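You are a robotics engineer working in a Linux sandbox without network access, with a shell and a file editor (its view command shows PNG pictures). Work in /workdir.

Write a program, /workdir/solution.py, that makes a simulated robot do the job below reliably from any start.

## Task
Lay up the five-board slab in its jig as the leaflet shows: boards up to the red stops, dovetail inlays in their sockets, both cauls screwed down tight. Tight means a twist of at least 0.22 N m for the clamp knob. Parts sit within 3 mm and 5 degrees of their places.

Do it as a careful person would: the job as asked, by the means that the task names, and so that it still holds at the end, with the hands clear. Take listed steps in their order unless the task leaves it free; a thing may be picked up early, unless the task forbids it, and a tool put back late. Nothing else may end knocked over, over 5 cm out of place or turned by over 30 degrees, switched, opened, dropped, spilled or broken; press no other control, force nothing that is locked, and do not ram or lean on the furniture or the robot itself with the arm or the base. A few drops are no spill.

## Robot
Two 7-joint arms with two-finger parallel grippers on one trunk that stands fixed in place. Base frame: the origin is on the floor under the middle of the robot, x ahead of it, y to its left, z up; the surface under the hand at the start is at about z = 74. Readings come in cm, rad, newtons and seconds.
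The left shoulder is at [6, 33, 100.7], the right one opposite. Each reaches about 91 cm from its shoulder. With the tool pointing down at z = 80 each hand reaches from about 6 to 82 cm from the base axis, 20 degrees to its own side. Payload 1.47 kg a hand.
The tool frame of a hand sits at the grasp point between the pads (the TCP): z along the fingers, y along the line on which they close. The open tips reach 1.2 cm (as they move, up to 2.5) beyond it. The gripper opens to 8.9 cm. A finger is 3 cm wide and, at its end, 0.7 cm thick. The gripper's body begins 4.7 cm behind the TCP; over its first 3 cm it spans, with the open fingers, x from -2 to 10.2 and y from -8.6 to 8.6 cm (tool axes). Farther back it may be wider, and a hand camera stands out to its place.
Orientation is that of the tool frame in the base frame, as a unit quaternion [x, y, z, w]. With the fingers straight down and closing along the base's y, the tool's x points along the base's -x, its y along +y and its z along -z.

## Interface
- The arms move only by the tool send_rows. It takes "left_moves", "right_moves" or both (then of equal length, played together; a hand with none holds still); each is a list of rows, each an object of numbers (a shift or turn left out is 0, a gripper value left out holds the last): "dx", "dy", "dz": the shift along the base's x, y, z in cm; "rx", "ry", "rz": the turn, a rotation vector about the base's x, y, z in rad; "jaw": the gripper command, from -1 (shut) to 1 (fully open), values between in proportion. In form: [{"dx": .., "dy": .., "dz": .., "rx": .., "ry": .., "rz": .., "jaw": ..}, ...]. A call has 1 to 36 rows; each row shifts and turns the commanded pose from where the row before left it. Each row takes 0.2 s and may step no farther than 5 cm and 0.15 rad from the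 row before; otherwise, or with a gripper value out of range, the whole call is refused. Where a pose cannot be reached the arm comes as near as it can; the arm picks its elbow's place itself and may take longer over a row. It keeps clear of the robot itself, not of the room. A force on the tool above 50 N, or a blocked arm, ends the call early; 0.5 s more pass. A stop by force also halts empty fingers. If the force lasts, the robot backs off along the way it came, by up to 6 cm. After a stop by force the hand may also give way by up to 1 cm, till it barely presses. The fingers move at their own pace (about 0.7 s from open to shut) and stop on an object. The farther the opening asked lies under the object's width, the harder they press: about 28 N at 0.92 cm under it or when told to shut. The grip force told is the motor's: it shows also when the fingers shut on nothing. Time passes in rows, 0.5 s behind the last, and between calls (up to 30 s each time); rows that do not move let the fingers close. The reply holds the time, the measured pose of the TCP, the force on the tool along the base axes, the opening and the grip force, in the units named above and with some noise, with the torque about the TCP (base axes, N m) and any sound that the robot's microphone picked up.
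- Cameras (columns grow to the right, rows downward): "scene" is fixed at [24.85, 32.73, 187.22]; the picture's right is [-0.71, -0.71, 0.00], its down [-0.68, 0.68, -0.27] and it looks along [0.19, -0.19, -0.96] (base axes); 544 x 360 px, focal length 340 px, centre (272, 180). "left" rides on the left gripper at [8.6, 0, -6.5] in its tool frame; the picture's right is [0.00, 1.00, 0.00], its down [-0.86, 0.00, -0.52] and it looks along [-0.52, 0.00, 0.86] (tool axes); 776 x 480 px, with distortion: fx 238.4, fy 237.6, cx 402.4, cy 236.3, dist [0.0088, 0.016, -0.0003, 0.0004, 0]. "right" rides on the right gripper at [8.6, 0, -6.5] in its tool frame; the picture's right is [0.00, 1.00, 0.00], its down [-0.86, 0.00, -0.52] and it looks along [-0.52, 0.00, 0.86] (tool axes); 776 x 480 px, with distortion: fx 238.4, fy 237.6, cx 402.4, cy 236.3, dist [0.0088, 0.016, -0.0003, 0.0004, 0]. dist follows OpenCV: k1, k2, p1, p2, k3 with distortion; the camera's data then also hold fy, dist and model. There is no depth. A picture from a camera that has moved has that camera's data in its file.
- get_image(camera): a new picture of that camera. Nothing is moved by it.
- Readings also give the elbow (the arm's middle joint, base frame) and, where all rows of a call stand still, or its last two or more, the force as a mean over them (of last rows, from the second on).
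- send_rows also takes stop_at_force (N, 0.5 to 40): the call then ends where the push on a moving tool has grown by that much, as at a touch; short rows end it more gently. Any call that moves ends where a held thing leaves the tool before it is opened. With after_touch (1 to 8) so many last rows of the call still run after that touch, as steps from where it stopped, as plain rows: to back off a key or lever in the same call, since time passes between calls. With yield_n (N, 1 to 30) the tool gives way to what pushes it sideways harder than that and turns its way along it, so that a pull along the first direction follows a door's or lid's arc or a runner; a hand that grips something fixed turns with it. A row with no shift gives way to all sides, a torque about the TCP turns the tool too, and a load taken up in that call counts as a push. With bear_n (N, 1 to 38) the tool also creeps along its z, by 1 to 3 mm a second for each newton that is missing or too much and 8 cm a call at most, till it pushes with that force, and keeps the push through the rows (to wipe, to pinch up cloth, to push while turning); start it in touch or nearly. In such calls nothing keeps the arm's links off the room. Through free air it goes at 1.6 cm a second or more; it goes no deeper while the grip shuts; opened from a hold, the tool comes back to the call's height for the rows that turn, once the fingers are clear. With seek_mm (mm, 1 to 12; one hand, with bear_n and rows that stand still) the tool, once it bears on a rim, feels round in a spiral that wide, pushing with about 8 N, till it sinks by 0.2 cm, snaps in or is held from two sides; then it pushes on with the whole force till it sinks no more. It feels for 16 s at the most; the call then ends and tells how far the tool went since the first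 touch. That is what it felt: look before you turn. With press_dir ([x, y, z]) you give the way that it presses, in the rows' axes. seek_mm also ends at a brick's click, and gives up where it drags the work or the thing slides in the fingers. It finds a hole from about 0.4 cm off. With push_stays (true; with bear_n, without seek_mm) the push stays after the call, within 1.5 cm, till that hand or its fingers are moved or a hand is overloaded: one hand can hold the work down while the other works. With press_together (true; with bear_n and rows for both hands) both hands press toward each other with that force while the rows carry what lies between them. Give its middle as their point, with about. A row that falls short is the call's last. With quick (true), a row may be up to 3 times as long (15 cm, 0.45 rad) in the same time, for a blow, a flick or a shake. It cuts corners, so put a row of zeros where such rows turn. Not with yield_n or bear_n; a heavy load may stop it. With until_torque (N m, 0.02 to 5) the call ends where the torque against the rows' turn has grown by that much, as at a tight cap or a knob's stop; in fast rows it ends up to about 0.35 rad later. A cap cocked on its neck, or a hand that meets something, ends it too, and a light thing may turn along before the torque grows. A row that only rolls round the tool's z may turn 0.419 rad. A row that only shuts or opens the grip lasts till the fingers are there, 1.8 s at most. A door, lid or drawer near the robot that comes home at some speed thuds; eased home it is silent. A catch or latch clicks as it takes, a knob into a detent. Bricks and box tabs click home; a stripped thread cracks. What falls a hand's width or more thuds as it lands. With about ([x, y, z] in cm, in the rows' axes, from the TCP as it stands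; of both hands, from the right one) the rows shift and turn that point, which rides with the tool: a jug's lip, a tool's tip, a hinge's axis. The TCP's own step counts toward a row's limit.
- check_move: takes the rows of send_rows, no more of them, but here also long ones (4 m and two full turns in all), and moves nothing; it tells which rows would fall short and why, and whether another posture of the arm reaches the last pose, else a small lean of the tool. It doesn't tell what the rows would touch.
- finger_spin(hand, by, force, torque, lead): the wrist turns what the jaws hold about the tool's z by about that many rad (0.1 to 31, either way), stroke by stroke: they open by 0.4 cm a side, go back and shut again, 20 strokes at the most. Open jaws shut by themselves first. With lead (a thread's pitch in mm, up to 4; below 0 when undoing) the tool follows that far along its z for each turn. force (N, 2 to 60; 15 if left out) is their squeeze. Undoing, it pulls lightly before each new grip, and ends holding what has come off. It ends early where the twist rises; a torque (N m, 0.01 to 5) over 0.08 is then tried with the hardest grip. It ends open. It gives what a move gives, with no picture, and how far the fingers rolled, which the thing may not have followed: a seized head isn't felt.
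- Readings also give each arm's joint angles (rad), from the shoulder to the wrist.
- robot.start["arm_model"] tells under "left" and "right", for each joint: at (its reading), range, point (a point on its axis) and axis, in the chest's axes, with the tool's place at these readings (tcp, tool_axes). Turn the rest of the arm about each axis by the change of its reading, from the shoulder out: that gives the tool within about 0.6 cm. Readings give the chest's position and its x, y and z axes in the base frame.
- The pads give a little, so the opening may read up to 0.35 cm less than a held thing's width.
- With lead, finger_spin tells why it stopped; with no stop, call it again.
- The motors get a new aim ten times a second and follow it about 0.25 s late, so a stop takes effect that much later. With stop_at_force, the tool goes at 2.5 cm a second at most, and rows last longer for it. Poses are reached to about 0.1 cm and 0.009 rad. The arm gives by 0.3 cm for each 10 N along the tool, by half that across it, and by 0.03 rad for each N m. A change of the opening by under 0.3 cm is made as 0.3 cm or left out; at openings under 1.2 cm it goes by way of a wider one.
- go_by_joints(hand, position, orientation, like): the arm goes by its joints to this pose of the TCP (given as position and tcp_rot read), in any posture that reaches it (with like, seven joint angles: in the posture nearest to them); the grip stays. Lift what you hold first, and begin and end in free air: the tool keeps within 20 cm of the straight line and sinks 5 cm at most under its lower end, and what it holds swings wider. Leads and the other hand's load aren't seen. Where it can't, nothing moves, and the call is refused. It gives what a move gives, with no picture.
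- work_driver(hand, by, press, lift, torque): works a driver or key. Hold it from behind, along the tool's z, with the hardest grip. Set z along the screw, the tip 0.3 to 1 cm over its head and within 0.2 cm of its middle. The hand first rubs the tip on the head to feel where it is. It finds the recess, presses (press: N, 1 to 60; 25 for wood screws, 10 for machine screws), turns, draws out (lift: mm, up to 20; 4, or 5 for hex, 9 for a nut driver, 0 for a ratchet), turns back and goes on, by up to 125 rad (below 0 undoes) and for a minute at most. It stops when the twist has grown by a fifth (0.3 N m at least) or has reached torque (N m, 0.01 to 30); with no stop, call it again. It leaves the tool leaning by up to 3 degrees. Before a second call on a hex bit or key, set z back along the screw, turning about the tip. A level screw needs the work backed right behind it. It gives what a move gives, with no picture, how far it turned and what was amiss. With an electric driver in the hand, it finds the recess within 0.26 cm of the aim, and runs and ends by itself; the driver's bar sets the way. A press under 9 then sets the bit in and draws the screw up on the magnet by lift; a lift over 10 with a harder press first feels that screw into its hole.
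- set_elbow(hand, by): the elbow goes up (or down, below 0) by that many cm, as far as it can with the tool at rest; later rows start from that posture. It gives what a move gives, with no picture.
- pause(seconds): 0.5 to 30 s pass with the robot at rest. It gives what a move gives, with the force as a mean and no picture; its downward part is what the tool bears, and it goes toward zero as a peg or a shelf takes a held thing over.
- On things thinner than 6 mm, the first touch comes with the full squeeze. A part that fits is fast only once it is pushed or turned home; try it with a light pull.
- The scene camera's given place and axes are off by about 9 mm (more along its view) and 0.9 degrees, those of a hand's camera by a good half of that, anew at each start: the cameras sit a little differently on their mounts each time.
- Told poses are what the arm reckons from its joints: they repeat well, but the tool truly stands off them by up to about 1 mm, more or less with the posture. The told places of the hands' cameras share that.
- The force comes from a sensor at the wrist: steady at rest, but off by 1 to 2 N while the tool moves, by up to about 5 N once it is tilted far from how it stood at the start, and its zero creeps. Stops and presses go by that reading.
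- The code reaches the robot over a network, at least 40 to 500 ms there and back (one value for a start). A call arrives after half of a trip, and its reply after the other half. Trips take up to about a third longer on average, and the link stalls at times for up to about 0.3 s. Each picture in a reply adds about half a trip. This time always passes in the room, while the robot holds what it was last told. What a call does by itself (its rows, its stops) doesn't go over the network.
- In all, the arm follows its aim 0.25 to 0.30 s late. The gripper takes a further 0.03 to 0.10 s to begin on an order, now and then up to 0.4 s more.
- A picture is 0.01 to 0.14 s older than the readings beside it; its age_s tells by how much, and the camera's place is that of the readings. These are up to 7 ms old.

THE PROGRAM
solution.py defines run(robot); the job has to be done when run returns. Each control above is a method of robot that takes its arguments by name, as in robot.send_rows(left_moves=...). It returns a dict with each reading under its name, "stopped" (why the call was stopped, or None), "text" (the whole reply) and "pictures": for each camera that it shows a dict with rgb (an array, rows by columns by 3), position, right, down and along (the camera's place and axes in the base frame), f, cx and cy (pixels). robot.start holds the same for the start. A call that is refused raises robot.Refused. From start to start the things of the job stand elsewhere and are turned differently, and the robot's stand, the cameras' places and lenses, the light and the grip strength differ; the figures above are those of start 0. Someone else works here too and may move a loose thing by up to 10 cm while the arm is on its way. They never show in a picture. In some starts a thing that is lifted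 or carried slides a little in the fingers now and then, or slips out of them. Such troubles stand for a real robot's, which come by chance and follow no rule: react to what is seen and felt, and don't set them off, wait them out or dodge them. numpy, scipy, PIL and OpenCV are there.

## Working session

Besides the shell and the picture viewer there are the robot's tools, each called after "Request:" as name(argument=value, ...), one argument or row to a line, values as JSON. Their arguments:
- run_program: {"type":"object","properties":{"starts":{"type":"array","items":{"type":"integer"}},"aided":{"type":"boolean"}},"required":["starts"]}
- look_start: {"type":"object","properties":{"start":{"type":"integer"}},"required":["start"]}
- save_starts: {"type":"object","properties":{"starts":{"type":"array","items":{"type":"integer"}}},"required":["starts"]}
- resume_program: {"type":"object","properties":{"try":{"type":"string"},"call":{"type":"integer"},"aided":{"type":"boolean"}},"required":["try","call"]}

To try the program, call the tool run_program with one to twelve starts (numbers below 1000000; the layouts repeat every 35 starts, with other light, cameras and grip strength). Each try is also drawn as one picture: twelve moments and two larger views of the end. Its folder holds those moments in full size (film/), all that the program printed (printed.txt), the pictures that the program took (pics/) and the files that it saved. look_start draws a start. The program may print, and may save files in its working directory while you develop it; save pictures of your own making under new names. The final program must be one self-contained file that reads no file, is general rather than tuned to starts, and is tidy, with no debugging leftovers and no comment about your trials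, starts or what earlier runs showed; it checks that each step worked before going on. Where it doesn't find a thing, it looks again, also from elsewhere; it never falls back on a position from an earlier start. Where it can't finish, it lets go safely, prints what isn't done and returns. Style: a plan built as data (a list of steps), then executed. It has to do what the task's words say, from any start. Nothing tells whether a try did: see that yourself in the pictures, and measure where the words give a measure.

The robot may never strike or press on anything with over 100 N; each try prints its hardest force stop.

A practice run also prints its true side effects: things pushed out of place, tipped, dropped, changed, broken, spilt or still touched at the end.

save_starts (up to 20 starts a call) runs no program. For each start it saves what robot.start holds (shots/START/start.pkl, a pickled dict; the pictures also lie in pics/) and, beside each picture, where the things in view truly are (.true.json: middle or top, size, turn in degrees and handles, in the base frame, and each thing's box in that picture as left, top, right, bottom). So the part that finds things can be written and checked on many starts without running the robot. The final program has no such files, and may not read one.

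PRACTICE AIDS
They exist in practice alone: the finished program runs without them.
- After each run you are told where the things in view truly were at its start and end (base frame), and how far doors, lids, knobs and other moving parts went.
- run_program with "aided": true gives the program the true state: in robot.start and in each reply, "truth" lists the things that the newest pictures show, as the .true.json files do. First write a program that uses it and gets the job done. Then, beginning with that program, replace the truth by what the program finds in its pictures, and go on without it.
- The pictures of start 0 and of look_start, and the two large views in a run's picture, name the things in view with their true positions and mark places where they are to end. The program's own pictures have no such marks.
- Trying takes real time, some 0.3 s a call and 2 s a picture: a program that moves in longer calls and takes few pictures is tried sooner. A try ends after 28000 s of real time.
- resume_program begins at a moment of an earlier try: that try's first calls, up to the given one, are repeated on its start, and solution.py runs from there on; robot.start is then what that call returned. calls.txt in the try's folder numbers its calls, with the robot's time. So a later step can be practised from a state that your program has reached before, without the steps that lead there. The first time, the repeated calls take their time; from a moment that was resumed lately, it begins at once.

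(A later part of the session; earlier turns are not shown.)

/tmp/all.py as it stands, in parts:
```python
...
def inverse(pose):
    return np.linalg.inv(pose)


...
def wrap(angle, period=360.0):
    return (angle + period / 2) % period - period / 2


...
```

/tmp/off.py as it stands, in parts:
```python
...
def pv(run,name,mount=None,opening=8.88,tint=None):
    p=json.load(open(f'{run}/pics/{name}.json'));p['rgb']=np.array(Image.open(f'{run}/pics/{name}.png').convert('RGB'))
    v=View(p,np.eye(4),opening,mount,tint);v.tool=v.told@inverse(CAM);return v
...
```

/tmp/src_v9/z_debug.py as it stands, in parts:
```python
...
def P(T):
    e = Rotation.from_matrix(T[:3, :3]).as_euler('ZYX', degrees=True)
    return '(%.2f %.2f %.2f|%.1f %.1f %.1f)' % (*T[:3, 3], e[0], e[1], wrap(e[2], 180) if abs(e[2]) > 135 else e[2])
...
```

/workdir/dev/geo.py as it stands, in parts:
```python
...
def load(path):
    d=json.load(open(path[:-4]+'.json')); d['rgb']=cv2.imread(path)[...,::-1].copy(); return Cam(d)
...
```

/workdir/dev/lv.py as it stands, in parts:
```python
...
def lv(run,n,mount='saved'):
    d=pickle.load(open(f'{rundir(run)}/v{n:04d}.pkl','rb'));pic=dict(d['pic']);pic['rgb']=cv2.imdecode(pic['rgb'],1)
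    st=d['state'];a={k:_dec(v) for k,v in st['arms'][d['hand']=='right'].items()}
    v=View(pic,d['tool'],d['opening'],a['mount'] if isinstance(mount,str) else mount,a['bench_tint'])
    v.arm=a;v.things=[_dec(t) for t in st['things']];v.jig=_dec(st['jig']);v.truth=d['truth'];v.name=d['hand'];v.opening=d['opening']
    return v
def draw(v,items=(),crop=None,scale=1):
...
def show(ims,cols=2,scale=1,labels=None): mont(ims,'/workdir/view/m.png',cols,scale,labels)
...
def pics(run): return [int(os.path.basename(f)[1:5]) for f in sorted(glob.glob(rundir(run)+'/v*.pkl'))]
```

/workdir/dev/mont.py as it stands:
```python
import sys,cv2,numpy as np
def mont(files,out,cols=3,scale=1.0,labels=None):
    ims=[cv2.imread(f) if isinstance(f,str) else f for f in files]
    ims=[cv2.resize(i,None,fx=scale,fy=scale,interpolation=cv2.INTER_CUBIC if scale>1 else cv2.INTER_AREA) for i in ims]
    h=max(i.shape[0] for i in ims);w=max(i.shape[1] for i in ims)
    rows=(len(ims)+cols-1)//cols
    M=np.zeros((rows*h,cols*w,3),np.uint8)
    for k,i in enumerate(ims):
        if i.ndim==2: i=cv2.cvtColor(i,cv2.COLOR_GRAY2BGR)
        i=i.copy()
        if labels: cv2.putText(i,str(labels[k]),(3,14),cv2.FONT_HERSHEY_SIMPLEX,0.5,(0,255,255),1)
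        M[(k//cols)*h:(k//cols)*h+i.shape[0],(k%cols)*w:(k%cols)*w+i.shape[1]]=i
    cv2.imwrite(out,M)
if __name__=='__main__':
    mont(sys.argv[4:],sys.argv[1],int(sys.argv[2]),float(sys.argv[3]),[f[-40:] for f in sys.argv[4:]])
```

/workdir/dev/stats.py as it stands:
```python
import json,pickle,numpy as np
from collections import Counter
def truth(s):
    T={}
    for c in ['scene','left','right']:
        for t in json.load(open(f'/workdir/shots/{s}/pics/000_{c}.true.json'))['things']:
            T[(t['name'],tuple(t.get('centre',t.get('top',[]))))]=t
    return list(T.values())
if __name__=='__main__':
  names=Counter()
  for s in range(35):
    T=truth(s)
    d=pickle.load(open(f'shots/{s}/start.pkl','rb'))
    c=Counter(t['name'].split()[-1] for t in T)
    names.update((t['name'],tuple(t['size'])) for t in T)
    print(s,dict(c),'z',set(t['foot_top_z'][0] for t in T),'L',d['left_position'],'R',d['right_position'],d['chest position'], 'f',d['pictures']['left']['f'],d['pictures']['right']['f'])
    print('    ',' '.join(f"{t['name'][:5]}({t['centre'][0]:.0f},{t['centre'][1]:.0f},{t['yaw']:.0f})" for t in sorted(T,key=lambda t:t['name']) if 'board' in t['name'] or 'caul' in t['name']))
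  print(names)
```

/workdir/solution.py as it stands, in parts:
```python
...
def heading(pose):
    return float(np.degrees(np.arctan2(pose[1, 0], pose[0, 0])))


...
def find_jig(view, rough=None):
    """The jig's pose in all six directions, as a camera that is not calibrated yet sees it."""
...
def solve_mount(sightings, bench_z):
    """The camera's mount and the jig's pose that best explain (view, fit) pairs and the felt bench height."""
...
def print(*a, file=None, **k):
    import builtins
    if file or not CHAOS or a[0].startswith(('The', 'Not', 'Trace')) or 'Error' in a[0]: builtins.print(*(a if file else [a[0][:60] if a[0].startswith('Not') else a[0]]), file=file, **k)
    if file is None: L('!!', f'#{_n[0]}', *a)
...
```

Request:
run_program(
  starts=[217,238,218,221,184,24,27,4],
  aided=true,
)

```text
start 217: the program ran to its end; ended at 126 s after 73 calls; force stops 0; side effects: none; picture: runs/033_start217/film.png
truly, at the start (base frame, cm): grey slab board middle [50.4, 45.5, 75.0], turned -89.0 degrees; dovetail inlay middle [44.1, -25.0, 75.2], turned 20.0 degrees; dovetail inlay middle [36.4, -26.4, 75.2], turned 151.0 degrees; pink slab board middle [76.0, 42.1, 75.0], turned -63.0 degrees; dovetail inlay middle [31.8, -34.4, 75.2], turned 99.0 degrees; dovetail inlay middle [46.6, -41.4, 75.2], turned 143.0 degrees; cream slab board middle [35.5, 45.7, 75.0], turned -90.0 degrees; dovetail inlay middle [46.1, -47.2, 75.2], turned 50.0 degrees; red slab board middle [61.0, 42.6, 75.0], turned -87.0 degrees; dovetail inlay middle [56.3, -29.9, 75.2], turned 77.0 degrees; dovetail inlay middle [71.3, -19.2, 75.2], turned -32.0 degrees; brown slab board middle [42.8, 40.0, 75.0], turned -93.0 degrees; clamping caul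 middle [48.7, -8.4, 75.0], turned -97.0 degrees; clamping caul middle [50.8, -17.2, 75.0], turned -87.0 degrees; clamp knob middle [51.7, -23.3, 75.0], turned -2.0 degrees; clamp knob middle [71.5, -40.1, 75.0], turned -20.0 degrees
truly, at the end (base frame, cm): grey slab board middle [50.4, 45.5, 75.0], turned -89.0 degrees; pink slab board middle [76.0, 42.1, 75.0], turned -63.0 degrees; dovetail inlay middle [31.8, -34.4, 75.2], turned 99.0 degrees; dovetail inlay middle [46.6, -41.4, 75.2], turned 143.0 degrees; cream slab board middle [35.5, 45.7, 75.0], turned -90.0 degrees; dovetail inlay middle [46.1, -47.2, 75.2], turned 50.0 degrees; red slab board middle [61.0, 42.6, 75.0], turned -87.0 degrees; dovetail inlay middle [56.3, -29.9, 75.2], turned 77.0 degrees; dovetail inlay middle [71.3, -19.2, 75.2], turned -32.0 degrees; brown slab board middle [42.8, 40.0, 75.0], turned -93.0 degrees; clamping caul middle [48.7, -8.4, 75.0], turned -97.0 degrees; clamping caul middle [50.8, -17.2, 75.0], turned -87.0 degrees; clamp knob middle [51.7, -23.3, 75.0], turned -2.0 degrees; clamp knob middle [71.5, -40.1, 75.0], turned -20.0 degrees; clamp knob middle [38.6, -34.8, 75.0], turned 73.0 degrees; clamp knob middle [69.8, -25.6, 75.0], turned 70.0 degrees

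start 238: the program ran to its end; ended at 120 s after 73 calls; force stops 0; side effects: none; picture: runs/033_start238/film.png
truly, at the start (base frame, cm): grey slab board middle [55.5, 40.2, 75.0], turned -88.0 degrees; dovetail inlay middle [36.9, -2.1, 75.2], turned -155.0 degrees; dovetail inlay middle [60.5, -46.9, 75.2], turned -162.0 degrees; pink slab board middle [75.5, 30.9, 75.0], turned -92.0 degrees; dovetail inlay middle [58.7, -28.0, 75.2], turned 155.0 degrees; dovetail inlay middle [57.4, -20.8, 75.2], turned -119.0 degrees; cream slab board middle [40.2, 42.2, 75.0], turned -93.0 degrees; dovetail inlay middle [50.2, -31.6, 75.2], turned -130.0 degrees; red slab board middle [63.2, 41.5, 75.0], turned 91.0 degrees; dovetail inlay middle [71.0, -23.9, 75.2], turned -11.0 degrees; dovetail inlay middle [81.6, -16.6, 75.2], turned -136.0 degrees; brown slab board middle [47.4, 42.8, 75.0], turned -91.0 degrees; clamping caul middle [53.1, -9.3, 75.0], turned -87.0 degrees; clamping caul middle [55.5, -15.7, 75.0], turned -90.0 degrees; clamp knob middle [48.4, -42.0, 75.0], turned -109.0 degrees; clamp knob middle [81.7, -24.1, 75.0], turned 52.0 degrees
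truly, at the end (base frame, cm): grey slab board middle [55.5, 40.2, 75.0], turned -88.0 degrees; dovetail inlay middle [36.9, -2.1, 75.2], turned -155.0 degrees; dovetail inlay middle [60.5, -46.9, 75.2], turned -162.0 degrees; pink slab board middle [75.5, 30.9, 75.0], turned -92.0 degrees; dovetail inlay middle [58.7, -28.0, 75.2], turned 155.0 degrees; dovetail inlay middle [57.4, -20.8, 75.2], turned -119.0 degrees; cream slab board middle [40.2, 42.2, 75.0], turned -93.0 degrees; dovetail inlay middle [50.2, -31.6, 75.2], turned -130.0 degrees; red slab board middle [63.2, 41.5, 75.0], turned 91.0 degrees; dovetail inlay middle [71.0, -23.9, 75.2], turned -11.0 degrees; dovetail inlay middle [81.6, -16.6, 75.2], turned -136.0 degrees; brown slab board middle [47.4, 42.8, 75.0], turned -91.0 degrees; clamping caul middle [53.1, -9.3, 75.0], turned -87.0 degrees; clamping caul middle [55.5, -15.7, 75.0], turned -90.0 degrees; clamp knob middle [48.4, -42.0, 75.0], turned -109.0 degrees; clamp knob middle [81.7, -24.1, 75.0], turned 52.0 degrees

start 218: the program ran to its end; ended at 151 s after 74 calls; force stops 0; side effects: none; picture: runs/033_start218/film.png
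truly, at the start (base frame, cm): grey slab board middle [40.9, 49.1, 75.0], turned -86.0 degrees; dovetail inlay middle [43.2, -39.3, 75.2], turned -165.0 degrees; dovetail inlay middle [56.7, -38.0, 75.2], turned -91.0 degrees; pink slab board middle [66.7, 52.5, 75.0], turned -68.0 degrees; dovetail inlay middle [73.1, -13.2, 75.2], turned 24.0 degrees; dovetail inlay middle [21.3, -24.8, 75.2], turned -14.0 degrees; cream slab board middle [24.8, 42.8, 75.0], turned -95.0 degrees; dovetail inlay middle [34.2, -27.1, 75.2], turned -33.0 degrees; red slab board middle [48.7, 46.7, 75.0], turned 93.0 degrees; dovetail inlay middle [55.9, -17.9, 75.2], turned -75.0 degrees; dovetail inlay middle [54.1, -31.5, 75.2], turned 129.0 degrees; brown slab board middle [32.6, 48.3, 75.0], turned -88.0 degrees; clamping caul middle [45.1, -3.3, 75.0], turned 96.0 degrees; clamping caul middle [41.2, -10.9, 75.0], turned -84.0 degrees; clamp knob middle [64.2, -16.3, 75.0], turned -101.0 degrees; clamp knob middle [47.8, -24.7, 75.0], turned -15.0 degrees
truly, at the end (base frame, cm): grey slab board middle [40.9, 49.1, 75.0], turned -86.0 degrees; dovetail inlay middle [43.2, -39.3, 75.2], turned -165.0 degrees; dovetail inlay middle [56.7, -38.0, 75.2], turned -91.0 degrees; pink slab board middle [66.7, 52.5, 75.0], turned -68.0 degrees; dovetail inlay middle [73.1, -13.2, 75.2], turned 24.0 degrees; dovetail inlay middle [21.3, -24.8, 75.2], turned -14.0 degrees; cream slab board middle [24.8, 42.8, 75.0], turned -95.0 degrees; dovetail inlay middle [34.2, -27.1, 75.2], turned -33.0 degrees; red slab board middle [48.7, 46.7, 75.0], turned 93.0 degrees; dovetail inlay middle [55.9, -17.9, 75.2], turned -75.0 degrees; dovetail inlay middle [54.1, -31.5, 75.2], turned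 129.0 degrees; brown slab board middle [32.6, 48.3, 75.0], turned -88.0 degrees; clamping caul middle [45.1, -3.3, 75.0], turned 96.0 degrees; clamping caul middle [41.2, -10.9, 75.0], turned -84.0 degrees; clamp knob middle [64.2, -16.3, 75.0], turned -101.0 degrees; clamp knob middle [47.8, -24.7, 75.0], turned -15.0 degrees

start 221: the program ran to its end; ended at 132 s after 73 calls; force stops 0; side effects: none; picture: runs/033_start221/film.png
truly, at the start (base frame, cm): grey slab board middle [55.6, 31.3, 75.0], turned -94.0 degrees; dovetail inlay middle [80.0, -38.7, 75.2], turned 1.0 degrees; dovetail inlay middle [64.0, -44.3, 75.2], turned -25.0 degrees; pink slab board middle [76.8, 35.3, 75.0], turned -102.0 degrees; dovetail inlay middle [56.4, -38.2, 75.2], turned -164.0 degrees; dovetail inlay middle [42.2, -37.8, 75.2], turned -149.0 degrees; cream slab board middle [41.4, 28.5, 75.0], turned -90.0 degrees; dovetail inlay middle [74.5, -5.7, 75.2], turned -149.0 degrees; red slab board middle [63.2, 28.0, 75.0], turned 91.0 degrees; dovetail inlay middle [72.3, -52.8, 75.2], turned -97.0 degrees; dovetail inlay middle [61.6, -37.9, 75.2], turned 75.0 degrees; brown slab board middle [48.4, 31.5, 75.0], turned -91.0 degrees; clamping caul middle [53.8, -16.8, 75.0], turned -93.0 degrees; clamping caul middle [53.7, -27.1, 75.0], turned -81.0 degrees; clamp knob middle [50.1, -38.0, 75.0], turned 123.0 degrees; clamp knob middle [55.0, -48.3, 75.0], turned 88.0 degrees
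truly, at the end (base frame, cm): grey slab board middle [55.6, 31.3, 75.0], turned -94.0 degrees; dovetail inlay middle [80.0, -38.7, 75.2], turned 1.0 degrees; dovetail inlay middle [64.0, -44.3, 75.2], turned -25.0 degrees; pink slab board middle [76.8, 35.3, 75.0], turned -102.0 degrees; dovetail inlay middle [56.4, -38.2, 75.2], turned -164.0 degrees; dovetail inlay middle [42.2, -37.8, 75.2], turned -149.0 degrees; cream slab board middle [41.4, 28.5, 75.0], turned -90.0 degrees; dovetail inlay middle [74.5, -5.7, 75.2], turned -149.0 degrees; red slab board middle [63.2, 28.0, 75.0], turned 91.0 degrees; dovetail inlay middle [72.3, -52.8, 75.2], turned -97.0 degrees; dovetail inlay middle [61.6, -37.9, 75.2], turned 75.0 degrees; brown slab board middle [48.4, 31.5, 75.0], turned -91.0 degrees; clamping caul middle [53.8, -16.8, 75.0], turned -93.0 degrees; clamping caul middle [53.7, -27.1, 75.0], turned -81.0 degrees; clamp knob middle [50.1, -38.0, 75.0], turned 123.0 degrees; clamp knob middle [55.0, -48.3, 75.0], turned 88.0 degrees

start 184: the program ran to its end; ended at 125 s after 73 calls; force stops 0; side effects: none; picture: runs/033_start184/film.png
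truly, at the start (base frame, cm): grey slab board middle [60.8, 41.5, 75.0], turned -89.0 degrees; dovetail inlay middle [61.7, -37.1, 75.2], turned 152.0 degrees; dovetail inlay middle [43.4, -0.7, 75.2], turned 11.0 degrees; pink slab board middle [78.1, 28.7, 75.0], turned 93.0 degrees; dovetail inlay middle [79.5, -18.9, 75.2], turned -92.0 degrees; dovetail inlay middle [56.7, -31.1, 75.2], turned 6.0 degrees; cream slab board middle [46.0, 40.6, 75.0], turned -89.0 degrees; dovetail inlay middle [80.0, -25.8, 75.2], turned -68.0 degrees; red slab board middle [68.2, 41.5, 75.0], turned 91.0 degrees; dovetail inlay middle [52.4, -29.8, 75.2], turned -180.0 degrees; dovetail inlay middle [81.4, 4.6, 75.2], turned -34.0 degrees; brown slab board middle [52.9, 50.9, 75.0], turned 93.0 degrees; clamping caul middle [62.5, -8.1, 75.0], turned -89.0 degrees; clamping caul middle [60.1, -13.8, 75.0], turned -91.0 degrees; clamp knob middle [46.2, -32.3, 75.0], turned 155.0 degrees; clamp knob middle [74.8, -35.1, 75.0], turned 98.0 degrees
truly, at the end (base frame, cm): grey slab board middle [60.8, 41.5, 75.0], turned -89.0 degrees; dovetail inlay middle [61.7, -37.1, 75.2], turned 152.0 degrees; dovetail inlay middle [43.4, -0.7, 75.2], turned 11.0 degrees; pink slab board middle [78.1, 28.7, 75.0], turned 93.0 degrees; dovetail inlay middle [79.5, -18.9, 75.2], turned -92.0 degrees; dovetail inlay middle [56.7, -31.1, 75.2], turned 6.0 degrees; cream slab board middle [46.0, 40.6, 75.0], turned -89.0 degrees; dovetail inlay middle [80.0, -25.8, 75.2], turned -68.0 degrees; red slab board middle [68.2, 41.5, 75.0], turned 91.0 degrees; dovetail inlay middle [81.4, 4.6, 75.2], turned -34.0 degrees; brown slab board middle [52.9, 50.9, 75.0], turned 93.0 degrees;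 clamping caul middle [62.5, -8.1, 75.0], turned -89.0 degrees; clamping caul middle [60.1, -13.8, 75.0], turned -91.0 degrees; clamp knob middle [74.8, -35.1, 75.0], turned 98.0 degrees; clamp knob middle [72.2, -24.8, 75.0], turned -17.0 degrees; clamp knob middle [63.6, -29.5, 75.0], turned 67.0 degrees

start 24: the program ran to its end; ended at 147 s after 73 calls; force stops 0; side effects: none; picture: runs/033_start24/film.png
truly, at the start (base frame, cm): grey slab board middle [59.9, 25.4, 75.0], turned -88.0 degrees; dovetail inlay middle [86.4, -36.1, 75.2], turned 42.0 degrees; dovetail inlay middle [66.6, -61.1, 75.2], turned 44.0 degrees; pink slab board middle [78.8, 17.9, 75.0], turned 103.0 degrees; dovetail inlay middle [54.1, -44.8, 75.2], turned 142.0 degrees; dovetail inlay middle [46.1, -32.9, 75.2], turned -46.0 degrees; cream slab board middle [44.5, 28.6, 75.0], turned -93.0 degrees; dovetail inlay middle [65.5, -37.4, 75.2], turned -121.0 degrees; red slab board middle [68.2, 26.5, 75.0], turned 91.0 degrees; dovetail inlay middle [79.5, -1.7, 75.2], turned -122.0 degrees; dovetail inlay middle [71.6, -51.0, 75.2], turned -35.0 degrees; brown slab board middle [52.4, 36.0, 75.0], turned -87.0 degrees; clamping caul middle [58.1, -24.1, 75.0], turned -91.0 degrees; clamping caul middle [70.6, -29.9, 75.0], turned -91.0 degrees; clamp knob middle [50.4, -57.4, 75.0], turned -74.0 degrees; clamp knob middle [69.5, -44.4, 75.0], turned 27.0 degrees
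truly, at the end (base frame, cm): grey slab board middle [59.9, 25.4, 75.0], turned -88.0 degrees; dovetail inlay middle [86.4, -36.1, 75.2], turned 42.0 degrees; dovetail inlay middle [66.6, -61.1, 75.2], turned 44.0 degrees; pink slab board middle [78.8, 17.9, 75.0], turned 103.0 degrees; dovetail inlay middle [54.1, -44.8, 75.2], turned 142.0 degrees; cream slab board middle [44.5, 28.6, 75.0], turned -93.0 degrees; dovetail inlay middle [65.5, -37.4, 75.2], turned -121.0 degrees; red slab board middle [68.2, 26.5, 75.0], turned 91.0 degrees; dovetail inlay middle [79.5, -1.7, 75.2], turned -122.0 degrees; dovetail inlay middle [71.6, -51.0, 75.2], turned -35.0 degrees; brown slab board middle [52.4, 36.0, 75.0], turned -87.0 degrees; clamping caul middle [58.1, -24.1, 75.0], turned -91.0 degrees; clamping caul middle [70.6, -29.9, 75.0], turned -91.0 degrees; clamp knob middle [50.4, -57.4, 75.0], turned -74.0 degrees; clamp knob middle [69.5, -44.4, 75.0], turned 27.0 degrees; clamp knob middle [78.9, -49.6, 75.0], turned 175.0 degrees

start 27: the program ran to its end; ended at 129 s after 67 calls; force stops 0; side effects: none; picture: runs/033_start27/film.png
truly, at the start (base frame, cm): grey slab board middle [60.7, 45.4, 75.0], turned -85.0 degrees; dovetail inlay middle [49.1, -33.1, 75.2], turned 127.0 degrees; dovetail inlay middle [42.2, 15.5, 75.2], turned -84.0 degrees; pink slab board middle [76.4, 47.9, 75.0], turned -95.0 degrees; dovetail inlay middle [72.5, -19.6, 75.2], turned 37.0 degrees; dovetail inlay middle [89.0, -18.2, 75.2], turned -57.0 degrees; cream slab board middle [44.5, 43.9, 75.0], turned -79.0 degrees; dovetail inlay middle [60.4, -29.3, 75.2], turned 3.0 degrees; red slab board middle [69.0, 44.1, 75.0], turned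 91.0 degrees; dovetail inlay middle [80.9, -5.8, 75.2], turned -170.0 degrees; dovetail inlay middle [54.2, -14.3, 75.2], turned 60.0 degrees; brown slab board middle [53.2, 47.3, 75.0], turned -91.0 degrees; clamping caul middle [60.8, -2.5, 75.0], turned -88.0 degrees; clamping caul middle [76.3, -12.0, 75.0], turned -91.0 degrees; clamp knob middle [60.3, -19.0, 75.0], turned -23.0 degrees; clamp knob middle [68.9, -27.5, 75.0], turned -19.0 degrees
truly, at the end (base frame, cm): grey slab board middle [60.7, 45.4, 75.0], turned -85.0 degrees; dovetail inlay middle [49.1, -33.1, 75.2], turned 127.0 degrees; dovetail inlay middle [42.2, 15.5, 75.2], turned -84.0 degrees; pink slab board middle [76.4, 47.9, 75.0], turned -95.0 degrees; dovetail inlay middle [72.5, -19.6, 75.2], turned 37.0 degrees; dovetail inlay middle [89.0, -18.2, 75.2], turned -57.0 degrees; cream slab board middle [44.5, 43.9, 75.0], turned -79.0 degrees; dovetail inlay middle [60.4, -29.3, 75.2], turned 3.0 degrees; red slab board middle [69.0, 44.1, 75.0], turned 91.0 degrees; dovetail inlay middle [80.9, -5.8, 75.2], turned -170.0 degrees; brown slab board middle [53.2, 47.3, 75.0], turned -91.0 degrees; clamping caul middle [60.8, -2.5, 75.0], turned -88.0 degrees; clamping caul middle [76.3, -12.0, 75.0], turned -91.0 degrees; clamp knob middle [60.3, -19.0, 75.0], turned -23.0 degrees; clamp knob middle [68.9, -27.5, 75.0], turned -19.0 degrees; clamp knob middle [53.1, -21.7, 75.0], turned 155.0 degrees

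start 4: the program ran to its end; ended at 124 s after 73 calls; force stops 0; side effects: none; picture: runs/033_start4/film.png
truly, at the start (base frame, cm): grey slab board middle [40.0, 25.1, 75.0], turned -92.0 degrees; dovetail inlay middle [50.6, -37.2, 75.2], turned -44.0 degrees; dovetail inlay middle [34.8, -37.1, 75.2], turned 165.0 degrees; pink slab board middle [62.8, 32.4, 75.0], turned -132.0 degrees; dovetail inlay middle [57.6, -8.9, 75.2], turned 15.0 degrees; dovetail inlay middle [38.3, -42.5, 75.2], turned -61.0 degrees; cream slab board middle [26.2, 27.8, 75.0], turned 87.0 degrees; dovetail inlay middle [37.4, -50.0, 75.2], turned 177.0 degrees; red slab board middle [47.2, 25.3, 75.0], turned 89.0 degrees; dovetail inlay middle [61.2, -57.4, 75.2], turned 174.0 degrees; dovetail inlay middle [55.9, -44.5, 75.2], turned 101.0 degrees; brown slab board middle [33.4, 26.5, 75.0], turned -91.0 degrees; clamping caul middle [36.9, -22.8, 75.0], turned -88.0 degrees; clamping caul middle [40.1, -29.7, 75.0], turned -93.0 degrees; clamp knob middle [59.4, -38.7, 75.0], turned 15.0 degrees; clamp knob middle [48.9, -50.7, 75.0], turned -59.0 degrees
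truly, at the end (base frame, cm): grey slab board middle [40.0, 25.1, 75.0], turned -92.0 degrees; dovetail inlay middle [50.6, -37.2, 75.2], turned -44.0 degrees; dovetail inlay middle [34.8, -37.1, 75.2], turned 165.0 degrees; pink slab board middle [62.8, 32.4, 75.0], turned -132.0 degrees; dovetail inlay middle [57.6, -8.9, 75.2], turned 15.0 degrees; dovetail inlay middle [38.3, -42.5, 75.2], turned -61.0 degrees; cream slab board middle [26.2, 27.8, 75.0], turned 87.0 degrees; dovetail inlay middle [37.4, -50.0, 75.2], turned 177.0 degrees; red slab board middle [47.2, 25.3, 75.0], turned 89.0 degrees; dovetail inlay middle [61.2, -57.4, 75.2], turned 174.0 degrees; dovetail inlay middle [55.9, -44.5, 75.2], turned 101.0 degrees; brown slab board middle [33.4, 26.5, 75.0], turned -91.0 degrees; clamping caul middle [36.9, -22.8, 75.0], turned -88.0 degrees; clamping caul middle [40.1, -29.7, 75.0], turned -93.0 degrees; clamp knob middle [59.4, -38.7, 75.0], turned 15.0 degrees; clamp knob middle [48.9, -50.7, 75.0], turned -59.0 degrees
```

```bash
cd /workdir; cat > /tmp/d.py <<'E'
exec(open('/workdir/dev/lv.py').read())
import re
out={}
for run in sorted(glob.glob('runs/033_*'))[int(sys.argv[1])::2]:
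    log=open(run+'/log.txt').read()
    ex={int(m[4]):(m[0],int(m[1]),int(m[2]),int(m[3])) for m in re.findall(r'EXTRA (\w+) (\S+) (\S+) (\S+) (\d+)',log)}
    ns=pics(run)
    for side in ('left','right'):
        first=min(n for n in ex if ex[n][0]==side); base=[n for n in ns if n<first][-3:]
        jig=lv(run,first).arm['jig']; S={}
        for k,n in [*enumerate(base),*[(ex[n][1:],n) for n in ex if ex[n][0]==side]]:
            v=lv(run,n,None); f=find_jig(v,jig); v.rgb=None; v.hand=None
            S[k]=(dict(told=v.told,tool=v.tool),f and dict(pose=f.pose,information=f.information,support=f.support,seen=f.seen))
        out[run,side]=(jig,S)
pickle.dump(out,open(f'/tmp/cal33_{sys.argv[1]}.pkl','wb'))
E
export OMP_NUM_THREADS=1; python3 /tmp/d.py 0 & python3 /tmp/d.py 1; wait
cat > /tmp/e.py <<'E'
exec(open('/workdir/dev/lv.py').read())
from types import SimpleNamespace as N
D={**pickle.load(open('/tmp/cal33_0.pkl','rb')),**pickle.load(open('/tmp/cal33_1.pkl','rb'))}
sets={'base':[0,1,2],'+y':[0,1,2,(0,0,13),(0,0,-13)],'+x':[0,1,2,(90,9,0),(90,-13,0),(-90,9,0),(-90,-13,0)],'all':None}
for (run,side),(jig,S) in sorted(D.items()):
    row=[]
    for name,ks in sets.items():
        s=[(N(told=v['told'],camera=v['told']),N(**f)) for k,(v,f) in S.items() if f and (ks is None or k in ks)]
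        m,j,mis=solve_mount(s,jig[2,3]); row.append('%d: %.2f %.2f %5.2f m%.2f'%(len(s),*j[:2,3],heading(j),mis))
    print(run[-3:],side[0],' | '.join(row))
E
python3 /tmp/e.py
```

```text
184 l 3: 60.47 9.97  0.18 m0.40 | 5: 60.47 9.97  0.04 m0.47 | 7: 60.46 9.97 -0.08 m0.57 | 9: 60.46 9.97 -0.03 m0.59
184 r 3: 60.46 10.02 -0.11 m0.45 | 5: 60.46 10.02 -0.10 m0.46 | 7: 60.45 10.02  0.03 m0.59 | 9: 60.45 10.02 -0.00 m0.57
217 l 3: 50.46 10.04  0.34 m0.33 | 5: 50.46 10.04  0.19 m0.39 | 7: 50.46 10.04  0.12 m0.70 | 9: 50.47 10.05  0.14 m0.70
217 r 3: 50.43 9.82 -0.54 m0.43 | 5: 50.41 9.84 -0.07 m0.47 | 7: 50.43 9.84 -0.07 m0.64 | 9: 50.42 9.84 -0.06 m0.61
218 l 3: 40.43 15.00  0.18 m0.45 | 5: 40.42 15.00  0.05 m0.50 | 7: 40.43 15.00  0.06 m0.75 | 9: 40.43 15.00  0.05 m0.74
218 r 3: 40.33 14.97 -0.11 m0.71 | 5: 40.33 14.97 -0.13 m0.77 | 7: 40.34 14.99 -0.01 m0.90 | 9: 40.34 14.99 -0.05 m0.94
221 l 3: 55.54 0.00  0.25 m0.31 | 5: 55.52 -0.01  0.03 m0.41 | 7: 55.54 -0.01  0.03 m0.55 | 9: 55.53 -0.00  0.03 m0.57
221 r 3: 55.39 0.05  0.44 m0.51 | 5: 55.39 0.05  0.17 m0.52 | 7: 55.39 0.05  0.03 m0.71 | 9: 55.39 0.05  0.09 m0.71
238 l 3: 55.43 10.03  0.09 m0.31 | 5: 55.43 10.03  0.04 m0.32 | 7: 55.42 10.02  0.02 m0.38 | 9: 55.42 10.02  0.02 m0.39
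238 r 3: 55.42 10.00 -0.38 m0.36 | 5: 55.41 10.02 -0.10 m0.38 | 7: 55.42 10.03 -0.07 m0.49 | 9: 55.42 10.03 -0.08 m0.47
t24 l 3: 60.51 -5.00 -0.04 m0.31 | 5: 60.51 -4.99 -0.01 m0.39 | 7: 60.50 -4.99  0.12 m0.65 | 9: 60.50 -4.99  0.08 m0.68
t24 r 3: 60.48 -5.00 -0.22 m0.55 | 5: 60.48 -5.00 -0.14 m0.61 | 7: 60.47 -5.00  0.02 m0.62 | 9: 60.47 -5.01 -0.02 m0.67
t27 l 3: 60.55 14.95  0.19 m0.62 | 5: 60.55 14.95  0.07 m0.62 | 7: 60.56 14.96 -0.09 m0.78 | 9: 60.55 14.96 -0.02 m0.77
t27 r 3: 60.48 15.06  0.22 m0.38 | 4: 60.49 15.05  0.16 m0.46 | 6: 60.50 15.04  0.09 m0.57 | 7: 60.50 15.03  0.06 m0.60
rt4 l 3: 40.64 -4.95  0.36 m0.41 | 5: 40.62 -4.93 -0.01 m0.51 | 6: 40.62 -4.94  0.12 m0.49 | 8: 40.62 -4.94  0.05 m0.54
rt4 r 3: 40.62 -5.01  0.22 m0.43 | 5: 40.60 -5.02 -0.06 m0.48 | 7: 40.61 -5.02 -0.07 m0.62 | 9: 40.61 -5.02 -0.07 m0.60
```

```bash
cd /workdir; cat > /tmp/c4.py <<'E'
SKIP=1
exec(open('/workdir/dev/off.py').read())
run='runs/032_start221';M,jig,names=pickle.load(open('/tmp/c221.pkl','rb'))
for n in names:
    if 330<int(n.split('_')[0])<1000:
        v=pv(run,n,M[n.split('_')[1]]);print(n[:-4].rstrip('_'),P(inverse(jig)@v.tool),end=' ')
E
OMP_NUM_THREADS=1 python3 /tmp/c4.py | sed 's/ -\?[0-9]*\.[0-9])/)/g' | cut -c1-5000
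```

```text
339_r (3.34 -1.65 12.19|89.9 0.2) 343_r (0.41 -40.78 8.78|-25.1 0.1) 347_r (8.24 -44.36 8.16|-25.1 0.1) 354_r (-1.02 -4.04 11.25|90.1 0.3) 365_r (-0.95 1.80 12.16|90.1 -0.2) 370_r (15.87 -56.33 8.86|82.7 0.3) 374_r (16.38 -53.04 8.18|82.7 0.3) 384_r (15.59 -52.01 16.22|-50.4 0.2) 387_r (15.00 -53.07 16.22|-0.4 0.0) 390_r (15.56 -54.06 16.20|49.6 0.3) 394_r (17.03 -39.10 8.85|-80.3 0.4) 397_r (11.93 -45.12 8.88|-0.3 0.1) 400_r (16.94 -51.25 8.90|79.5 0.2) 403_r (18.17 -48.72 9.00|91.5 0.0) 407_r (18.19 -45.13 8.36|91.3 0.0) 414_r (-1.01 -12.31 11.27|90.3 0.2) 424_r (-1.01 -6.45 12.34|90.4 0.3) 428_r (16.00 -7.62 8.86|30.4 0.1) 432_r (18.79 -6.07 7.51|31.2 -9.9) 444_r (-4.94 3.76 13.77|45.2 0.2) 448_r (1.01 9.98 13.16|45.2 0.2) 454_r (-5.43 -0.10 11.29|90.2 0.2) 472_r (-5.40 5.85 9.28|90.1 0.2) 495_r (-5.22 5.74 9.24|90.4 0.2) 515_r (-5.46 5.86 9.22|90.1 0.1) 531_r (-5.13 5.73 9.28|90.5 0.2) 551_r (-5.51 5.80 9.29|90.5 0.2) 562_r (0.20 11.07 16.12|-50.2 -0.1) 565_r (-0.28 10.02 16.18|-0.5 -0.2) 568_r (0.26 9.02 16.15|49.7 0.2) 572_r (0.56 13.62 13.99|-80.3 0.2) 575_r (-5.04 10.21 13.91|-0.2 0.3) 578_r (-0.01 4.02 13.96|79.4 0.0) 581_r (-4.84 3.94 13.97|45.5 0.3) 584_r (0.31 11.04 16.18|-50.5 0.3) 587_r (-0.21 10.06 16.25|-0.5 0.2) 590_r (0.35 9.04 16.22|49.5 0.2) 593_r (0.54 13.66 13.84|-80.5 0.3) 597_r (-5.09 10.12 13.84|-0.4 0.1) 600_r (-0.03 3.99 13.80|79.4 0.1) 603_r (-5.02 4.00 14.01|45.1 0.1) 606_r (0.21 11.23 16.15|-50.6 0.3) 609_r (-0.32 10.07 16.16|-0.4 0.1) 612_r (0.20 9.11 16.18|49.4 0.2) 615_r (0.40 13.53 13.78|-80.5 0.1) 618_r (-5.15 10.11 13.84|-0.8 0.0) 622_r (-0.05 3.93 13.78|79.7 0.2) 625_r (-4.92 3.91 13.97|45.6 0.2) 628_r (0.24 11.07 16.17|-50.2 0.4) 631_r (-0.21 10.12 16.09|-0.5 0.2) 634_r (0.26 8.99 16.15|49.5 0.0) 637_r (0.39 13.51 13.92|-80.3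 0.4) 640_r (-5.11 10.09 13.90|-0.4 0.1) 643_r (-0.01 3.96 13.93|79.6 0.1) 647_r (-4.96 3.88 13.90|45.2 0.1) 655_r (-5.47 -0.07 11.27|90.2 0.2) 670_r (-5.41 5.91 9.56|90.1 0.2) 689_r (-5.18 5.72 9.55|90.2 0.0) 712_r (-5.44 5.82 9.44|90.2 -0.2) 730_r (-5.16 5.78 9.44|90.2 0.0) 749_r (-5.54 5.76 9.50|90.2 0.3) 760_r (0.19 11.06 16.15|-50.4 0.3) 763_r (-0.34 10.01 16.18|-0.4 0.1) 766_r (0.21 8.98 16.20|49.4 0.3) 769_r (0.55 13.59 14.00|-80.3 0.3) 772_r (-5.07 10.15 14.01|-0.6 0.4) 775_r (0.00 4.05 13.95|79.4 -0.0) 779_r (-4.88 4.01 14.16|45.5 0.2) 787_r (-5.45 -0.04 11.29|90.2 0.3) 807_r (-5.36 5.93 12.41|90.1 0.1) 811_r (15.46 -39.16 8.83|0.8 0.1) 815_r (23.95 -38.87 7.53|0.7 -9.9) 824_r (16.56 -39.67 24.11|-80.2 0.2) 827_r (16.61 -36.67 24.13|79.7 0.4) 830_r (19.77 -34.87 8.77|-80.3 0.2) 833_r (18.15 -38.71 8.72|-0.5 -0.0) 836_r (19.74 -41.93 8.77|79.8 0.2) 839_r (15.58 -38.90 8.86|0.9 0.2) 843_r (23.94 -38.87 7.55|0.9 -9.7) 854_r (3.30 -36.07 8.90|0.2 0.2) 858_r (11.99 -35.96 8.25|0.2 0.2) 865_r (-5.49 -9.08 11.24|90.1 0.2) 883_r (-5.41 -3.23 12.18|90.0 0.2) 911_r (6.21 3.79 22.67|44.7 0.1) 914_r (3.34 -26.27 18.62|9.1 0.1) 918_r (3.73 -26.25 7.42|9.6 0.3) 923_r (3.75 -26.24 7.38|9.6 0.2) 926_r (5.71 10.46 12.89|0.4 0.0) 931_r (5.87 10.45 10.40|0.1 -0.1) 936_r (5.89 10.39 12.35|0.1 -0.2) 946_r (-2.91 -18.89 16.18|-50.6 0.3) 949_r (-3.37 -19.92 16.20|-0.5 0.3) 953_r (-2.91 -20.97 16.20|49.6 0.1) 956_r (3.31 -19.09 18.73|4.4 0.5) 960_r (3.82 -19.27 7.36|4.3 0.1) 965_r (3.83 -19.16 7.43|4.3 0.2) 968_r (5.68 -10.56 12.97|0.3 -0.2) 973_r (5.70 -10.57 10.58|0.1 -0.1) 978_r (5.63 -10.59 12.45|0.1 0.1) 982_r (7.91 -37.61 8.68|-18.3 0.1) 986_r (15.53 -39.98 7.64|-18.3 -20.2) 992_r (9.72 6.02 13.21|45.1 -20.1) 
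```

```bash
cd /workdir; cat > /tmp/c4.py <<'E'
SKIP=1
exec(open('/workdir/dev/off.py').read())
run='runs/032_start221';M,jig,names=pickle.load(open('/tmp/c221.pkl','rb'))
ns=[444,448,454,472,551,575,581,647,655,670,779,787]
show([draw(pv(run,f'{n}_right',M['right']),crop=(250,120,560,360),scale=1.25) for n in ns],4,labels=[str(n) for n in ns])
E
OMP_NUM_THREADS=1 python3 /tmp/c4.py
```

```text
(no output)
```

View /workdir/view/m.png

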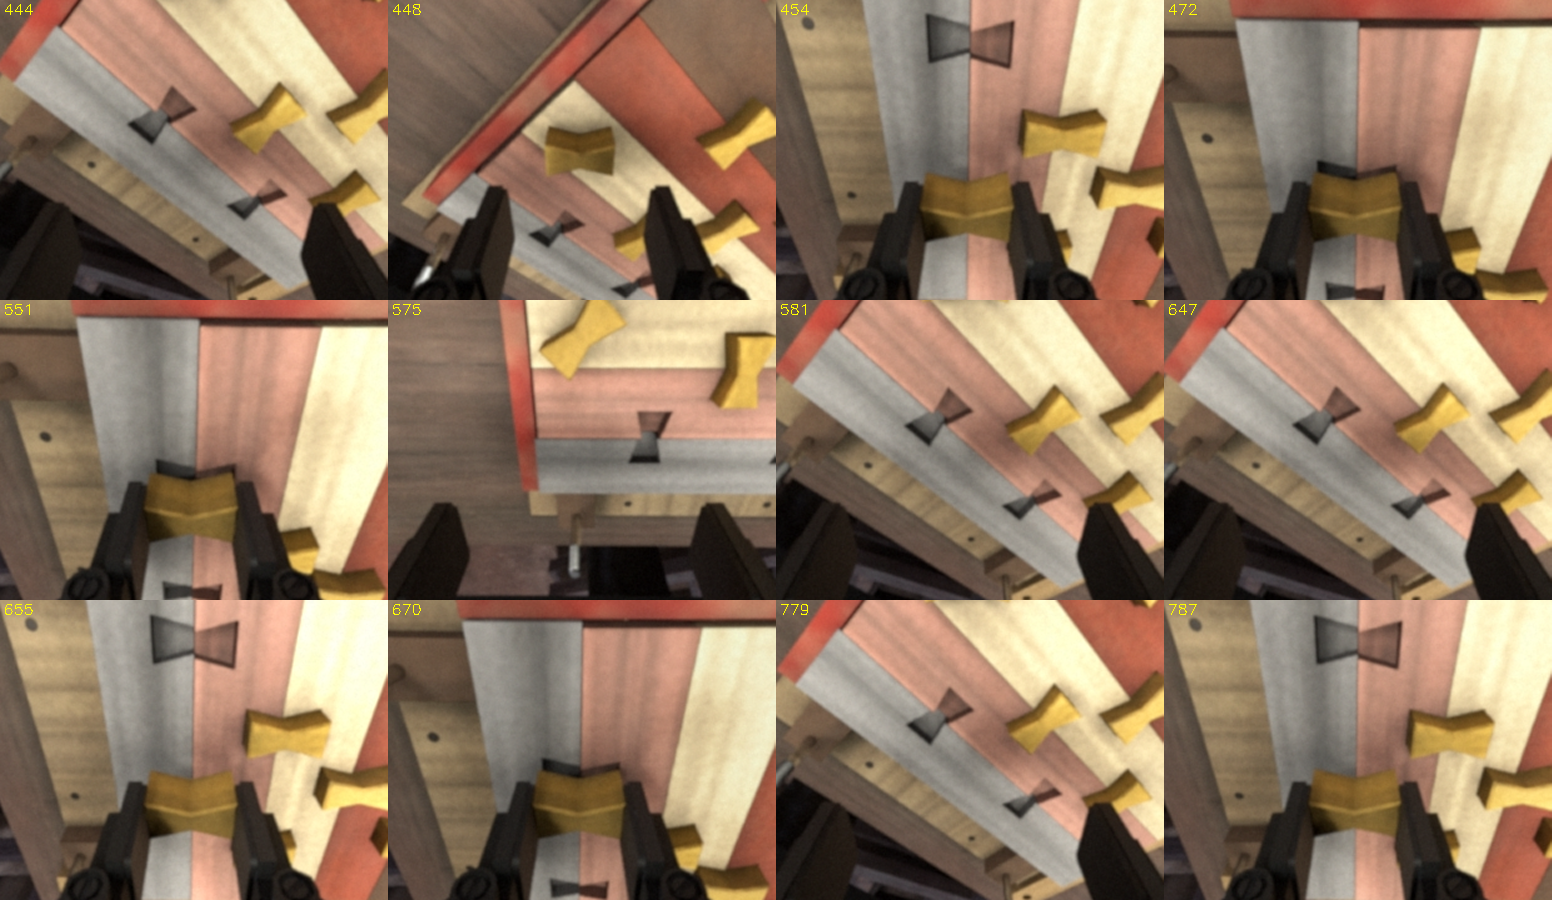

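```bash
cd /workdir; sed -n 200,245p dev/src/d_bench.py; cat > /tmp/c4.py <<'E'
SKIP=1
exec(open('/workdir/dev/off.py').read())
run='runs/032_start218';M,jig,names=pickle.load(open('/tmp/c218.pkl','rb'))
for n in names:
    v=pv(run,n,M[n.split('_')[1]]);t=inverse(jig)@v.tool
    if abs(abs(t[1,3])-10.5)<1 and abs(abs(t[0,3])-5.7)<1.5 and abs(wrap(heading(t),180))<3: print(n,P(t))
E
OMP_NUM_THREADS=1 python3 /tmp/c4.py
```

```text
            return fit.support > 0.36 and np.linalg.norm((inverse(thing.pose) @ fit.pose)[1:3, 3]) < 0.4
        return fit.support > thing.least_support - 0.1 * thing.kind.small and is_near(fit.pose, thing.pose, 0.5)

    def observe(self, view, middle, half):
        """Bring the loose things around a point up to date with a picture."""
        for thing in self.loose():
            if np.linalg.norm(thing.pose[:2, 3] - middle[:2]) < half:
                fit = self.remeasure(view, thing)
                if fit.support > thing.least_support and fit.seen > 0.7:
                    thing.pose = fit.pose
                elif fit.seen > 0.8:
                    self.lose(thing)
        for kind in STOCK:
            if kind.small or self.missing(kind):
                for fit in detect(view, kind, self.level, self.things, middle, half + (0 if kind.small else 14)):
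                    self.add(kind, fit.pose)

    def opening_for(self, tool, width, ignore, spares=SPARES):
        """How wide the jaws can be on the way down to a grip, or None if there is no room."""
        for spare in spares:
            gaps = (self.hand_clearance(backed(tool, lift), width + spare, ignore) for lift in (0, 2, HOVER))
            if all(gap > 0.2 * spare for gap in gaps):
                return width + spare
        return None

    def holds(self, arms, thing, pose, exact):
        """The (cost, arm, grip) that reach a thing at a pose, the cheapest first; a grip tried twice costs more."""
        holds = [(grip.cost + thing.grips_tried.count(grip) // 2 * 3 + arm.effort(pose @ grip.tool), arm, grip)
                 for grip, arm in product(grips_for(thing.kind, pose, exact), arms)]
        return sorted((hold for hold in holds if np.isfinite(hold[0])), key=lambda hold: hold[0])

    def roomy_holds(self, arms, thing, pose, spares=SPARES):
        """The holds, exact or not, for which the fingers have room."""
        return ((cost, arm, grip) for cost, arm, grip in self.holds(arms, thing, pose, False)
                if self.opening_for(pose @ grip.tool, grip.width, thing, spares))

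    def transfer(self, arms, thing, pose, goals):
        """The cheapest (cost, arm, grip, goal) that takes a thing from a pose to one of the goals, or None."""
        best = None
        for cost, arm, grip in self.holds(arms, thing, pose, True):
            if best and cost >= best[0]:
                break
            roll = arm.posture(pose @ grip.tool)[2]
            ends = [(arm.effort(goal @ grip.tool) + abs(arm.posture(goal @ grip.tool)[2] - roll) / 400, goal)
                    for goal in goals]
            ends = sorted((end for end in ends if np.isfinite(end[0])), key=lambda end: end[0])
510_left (5.66 10.40 12.87|-0.1 -0.0 -0.1)
516_left (5.78 10.44 10.40|0.3 0.2 0.1)
521_left (5.75 10.42 12.32|0.2 0.3 0.1)
569_left (5.70 -10.51 12.71|0.2 -0.0 0.1)
575_left (5.92 -10.47 10.40|0.2 0.5 -0.2)
580_left (5.88 -10.52 12.27|0.2 0.7 0.2)
```

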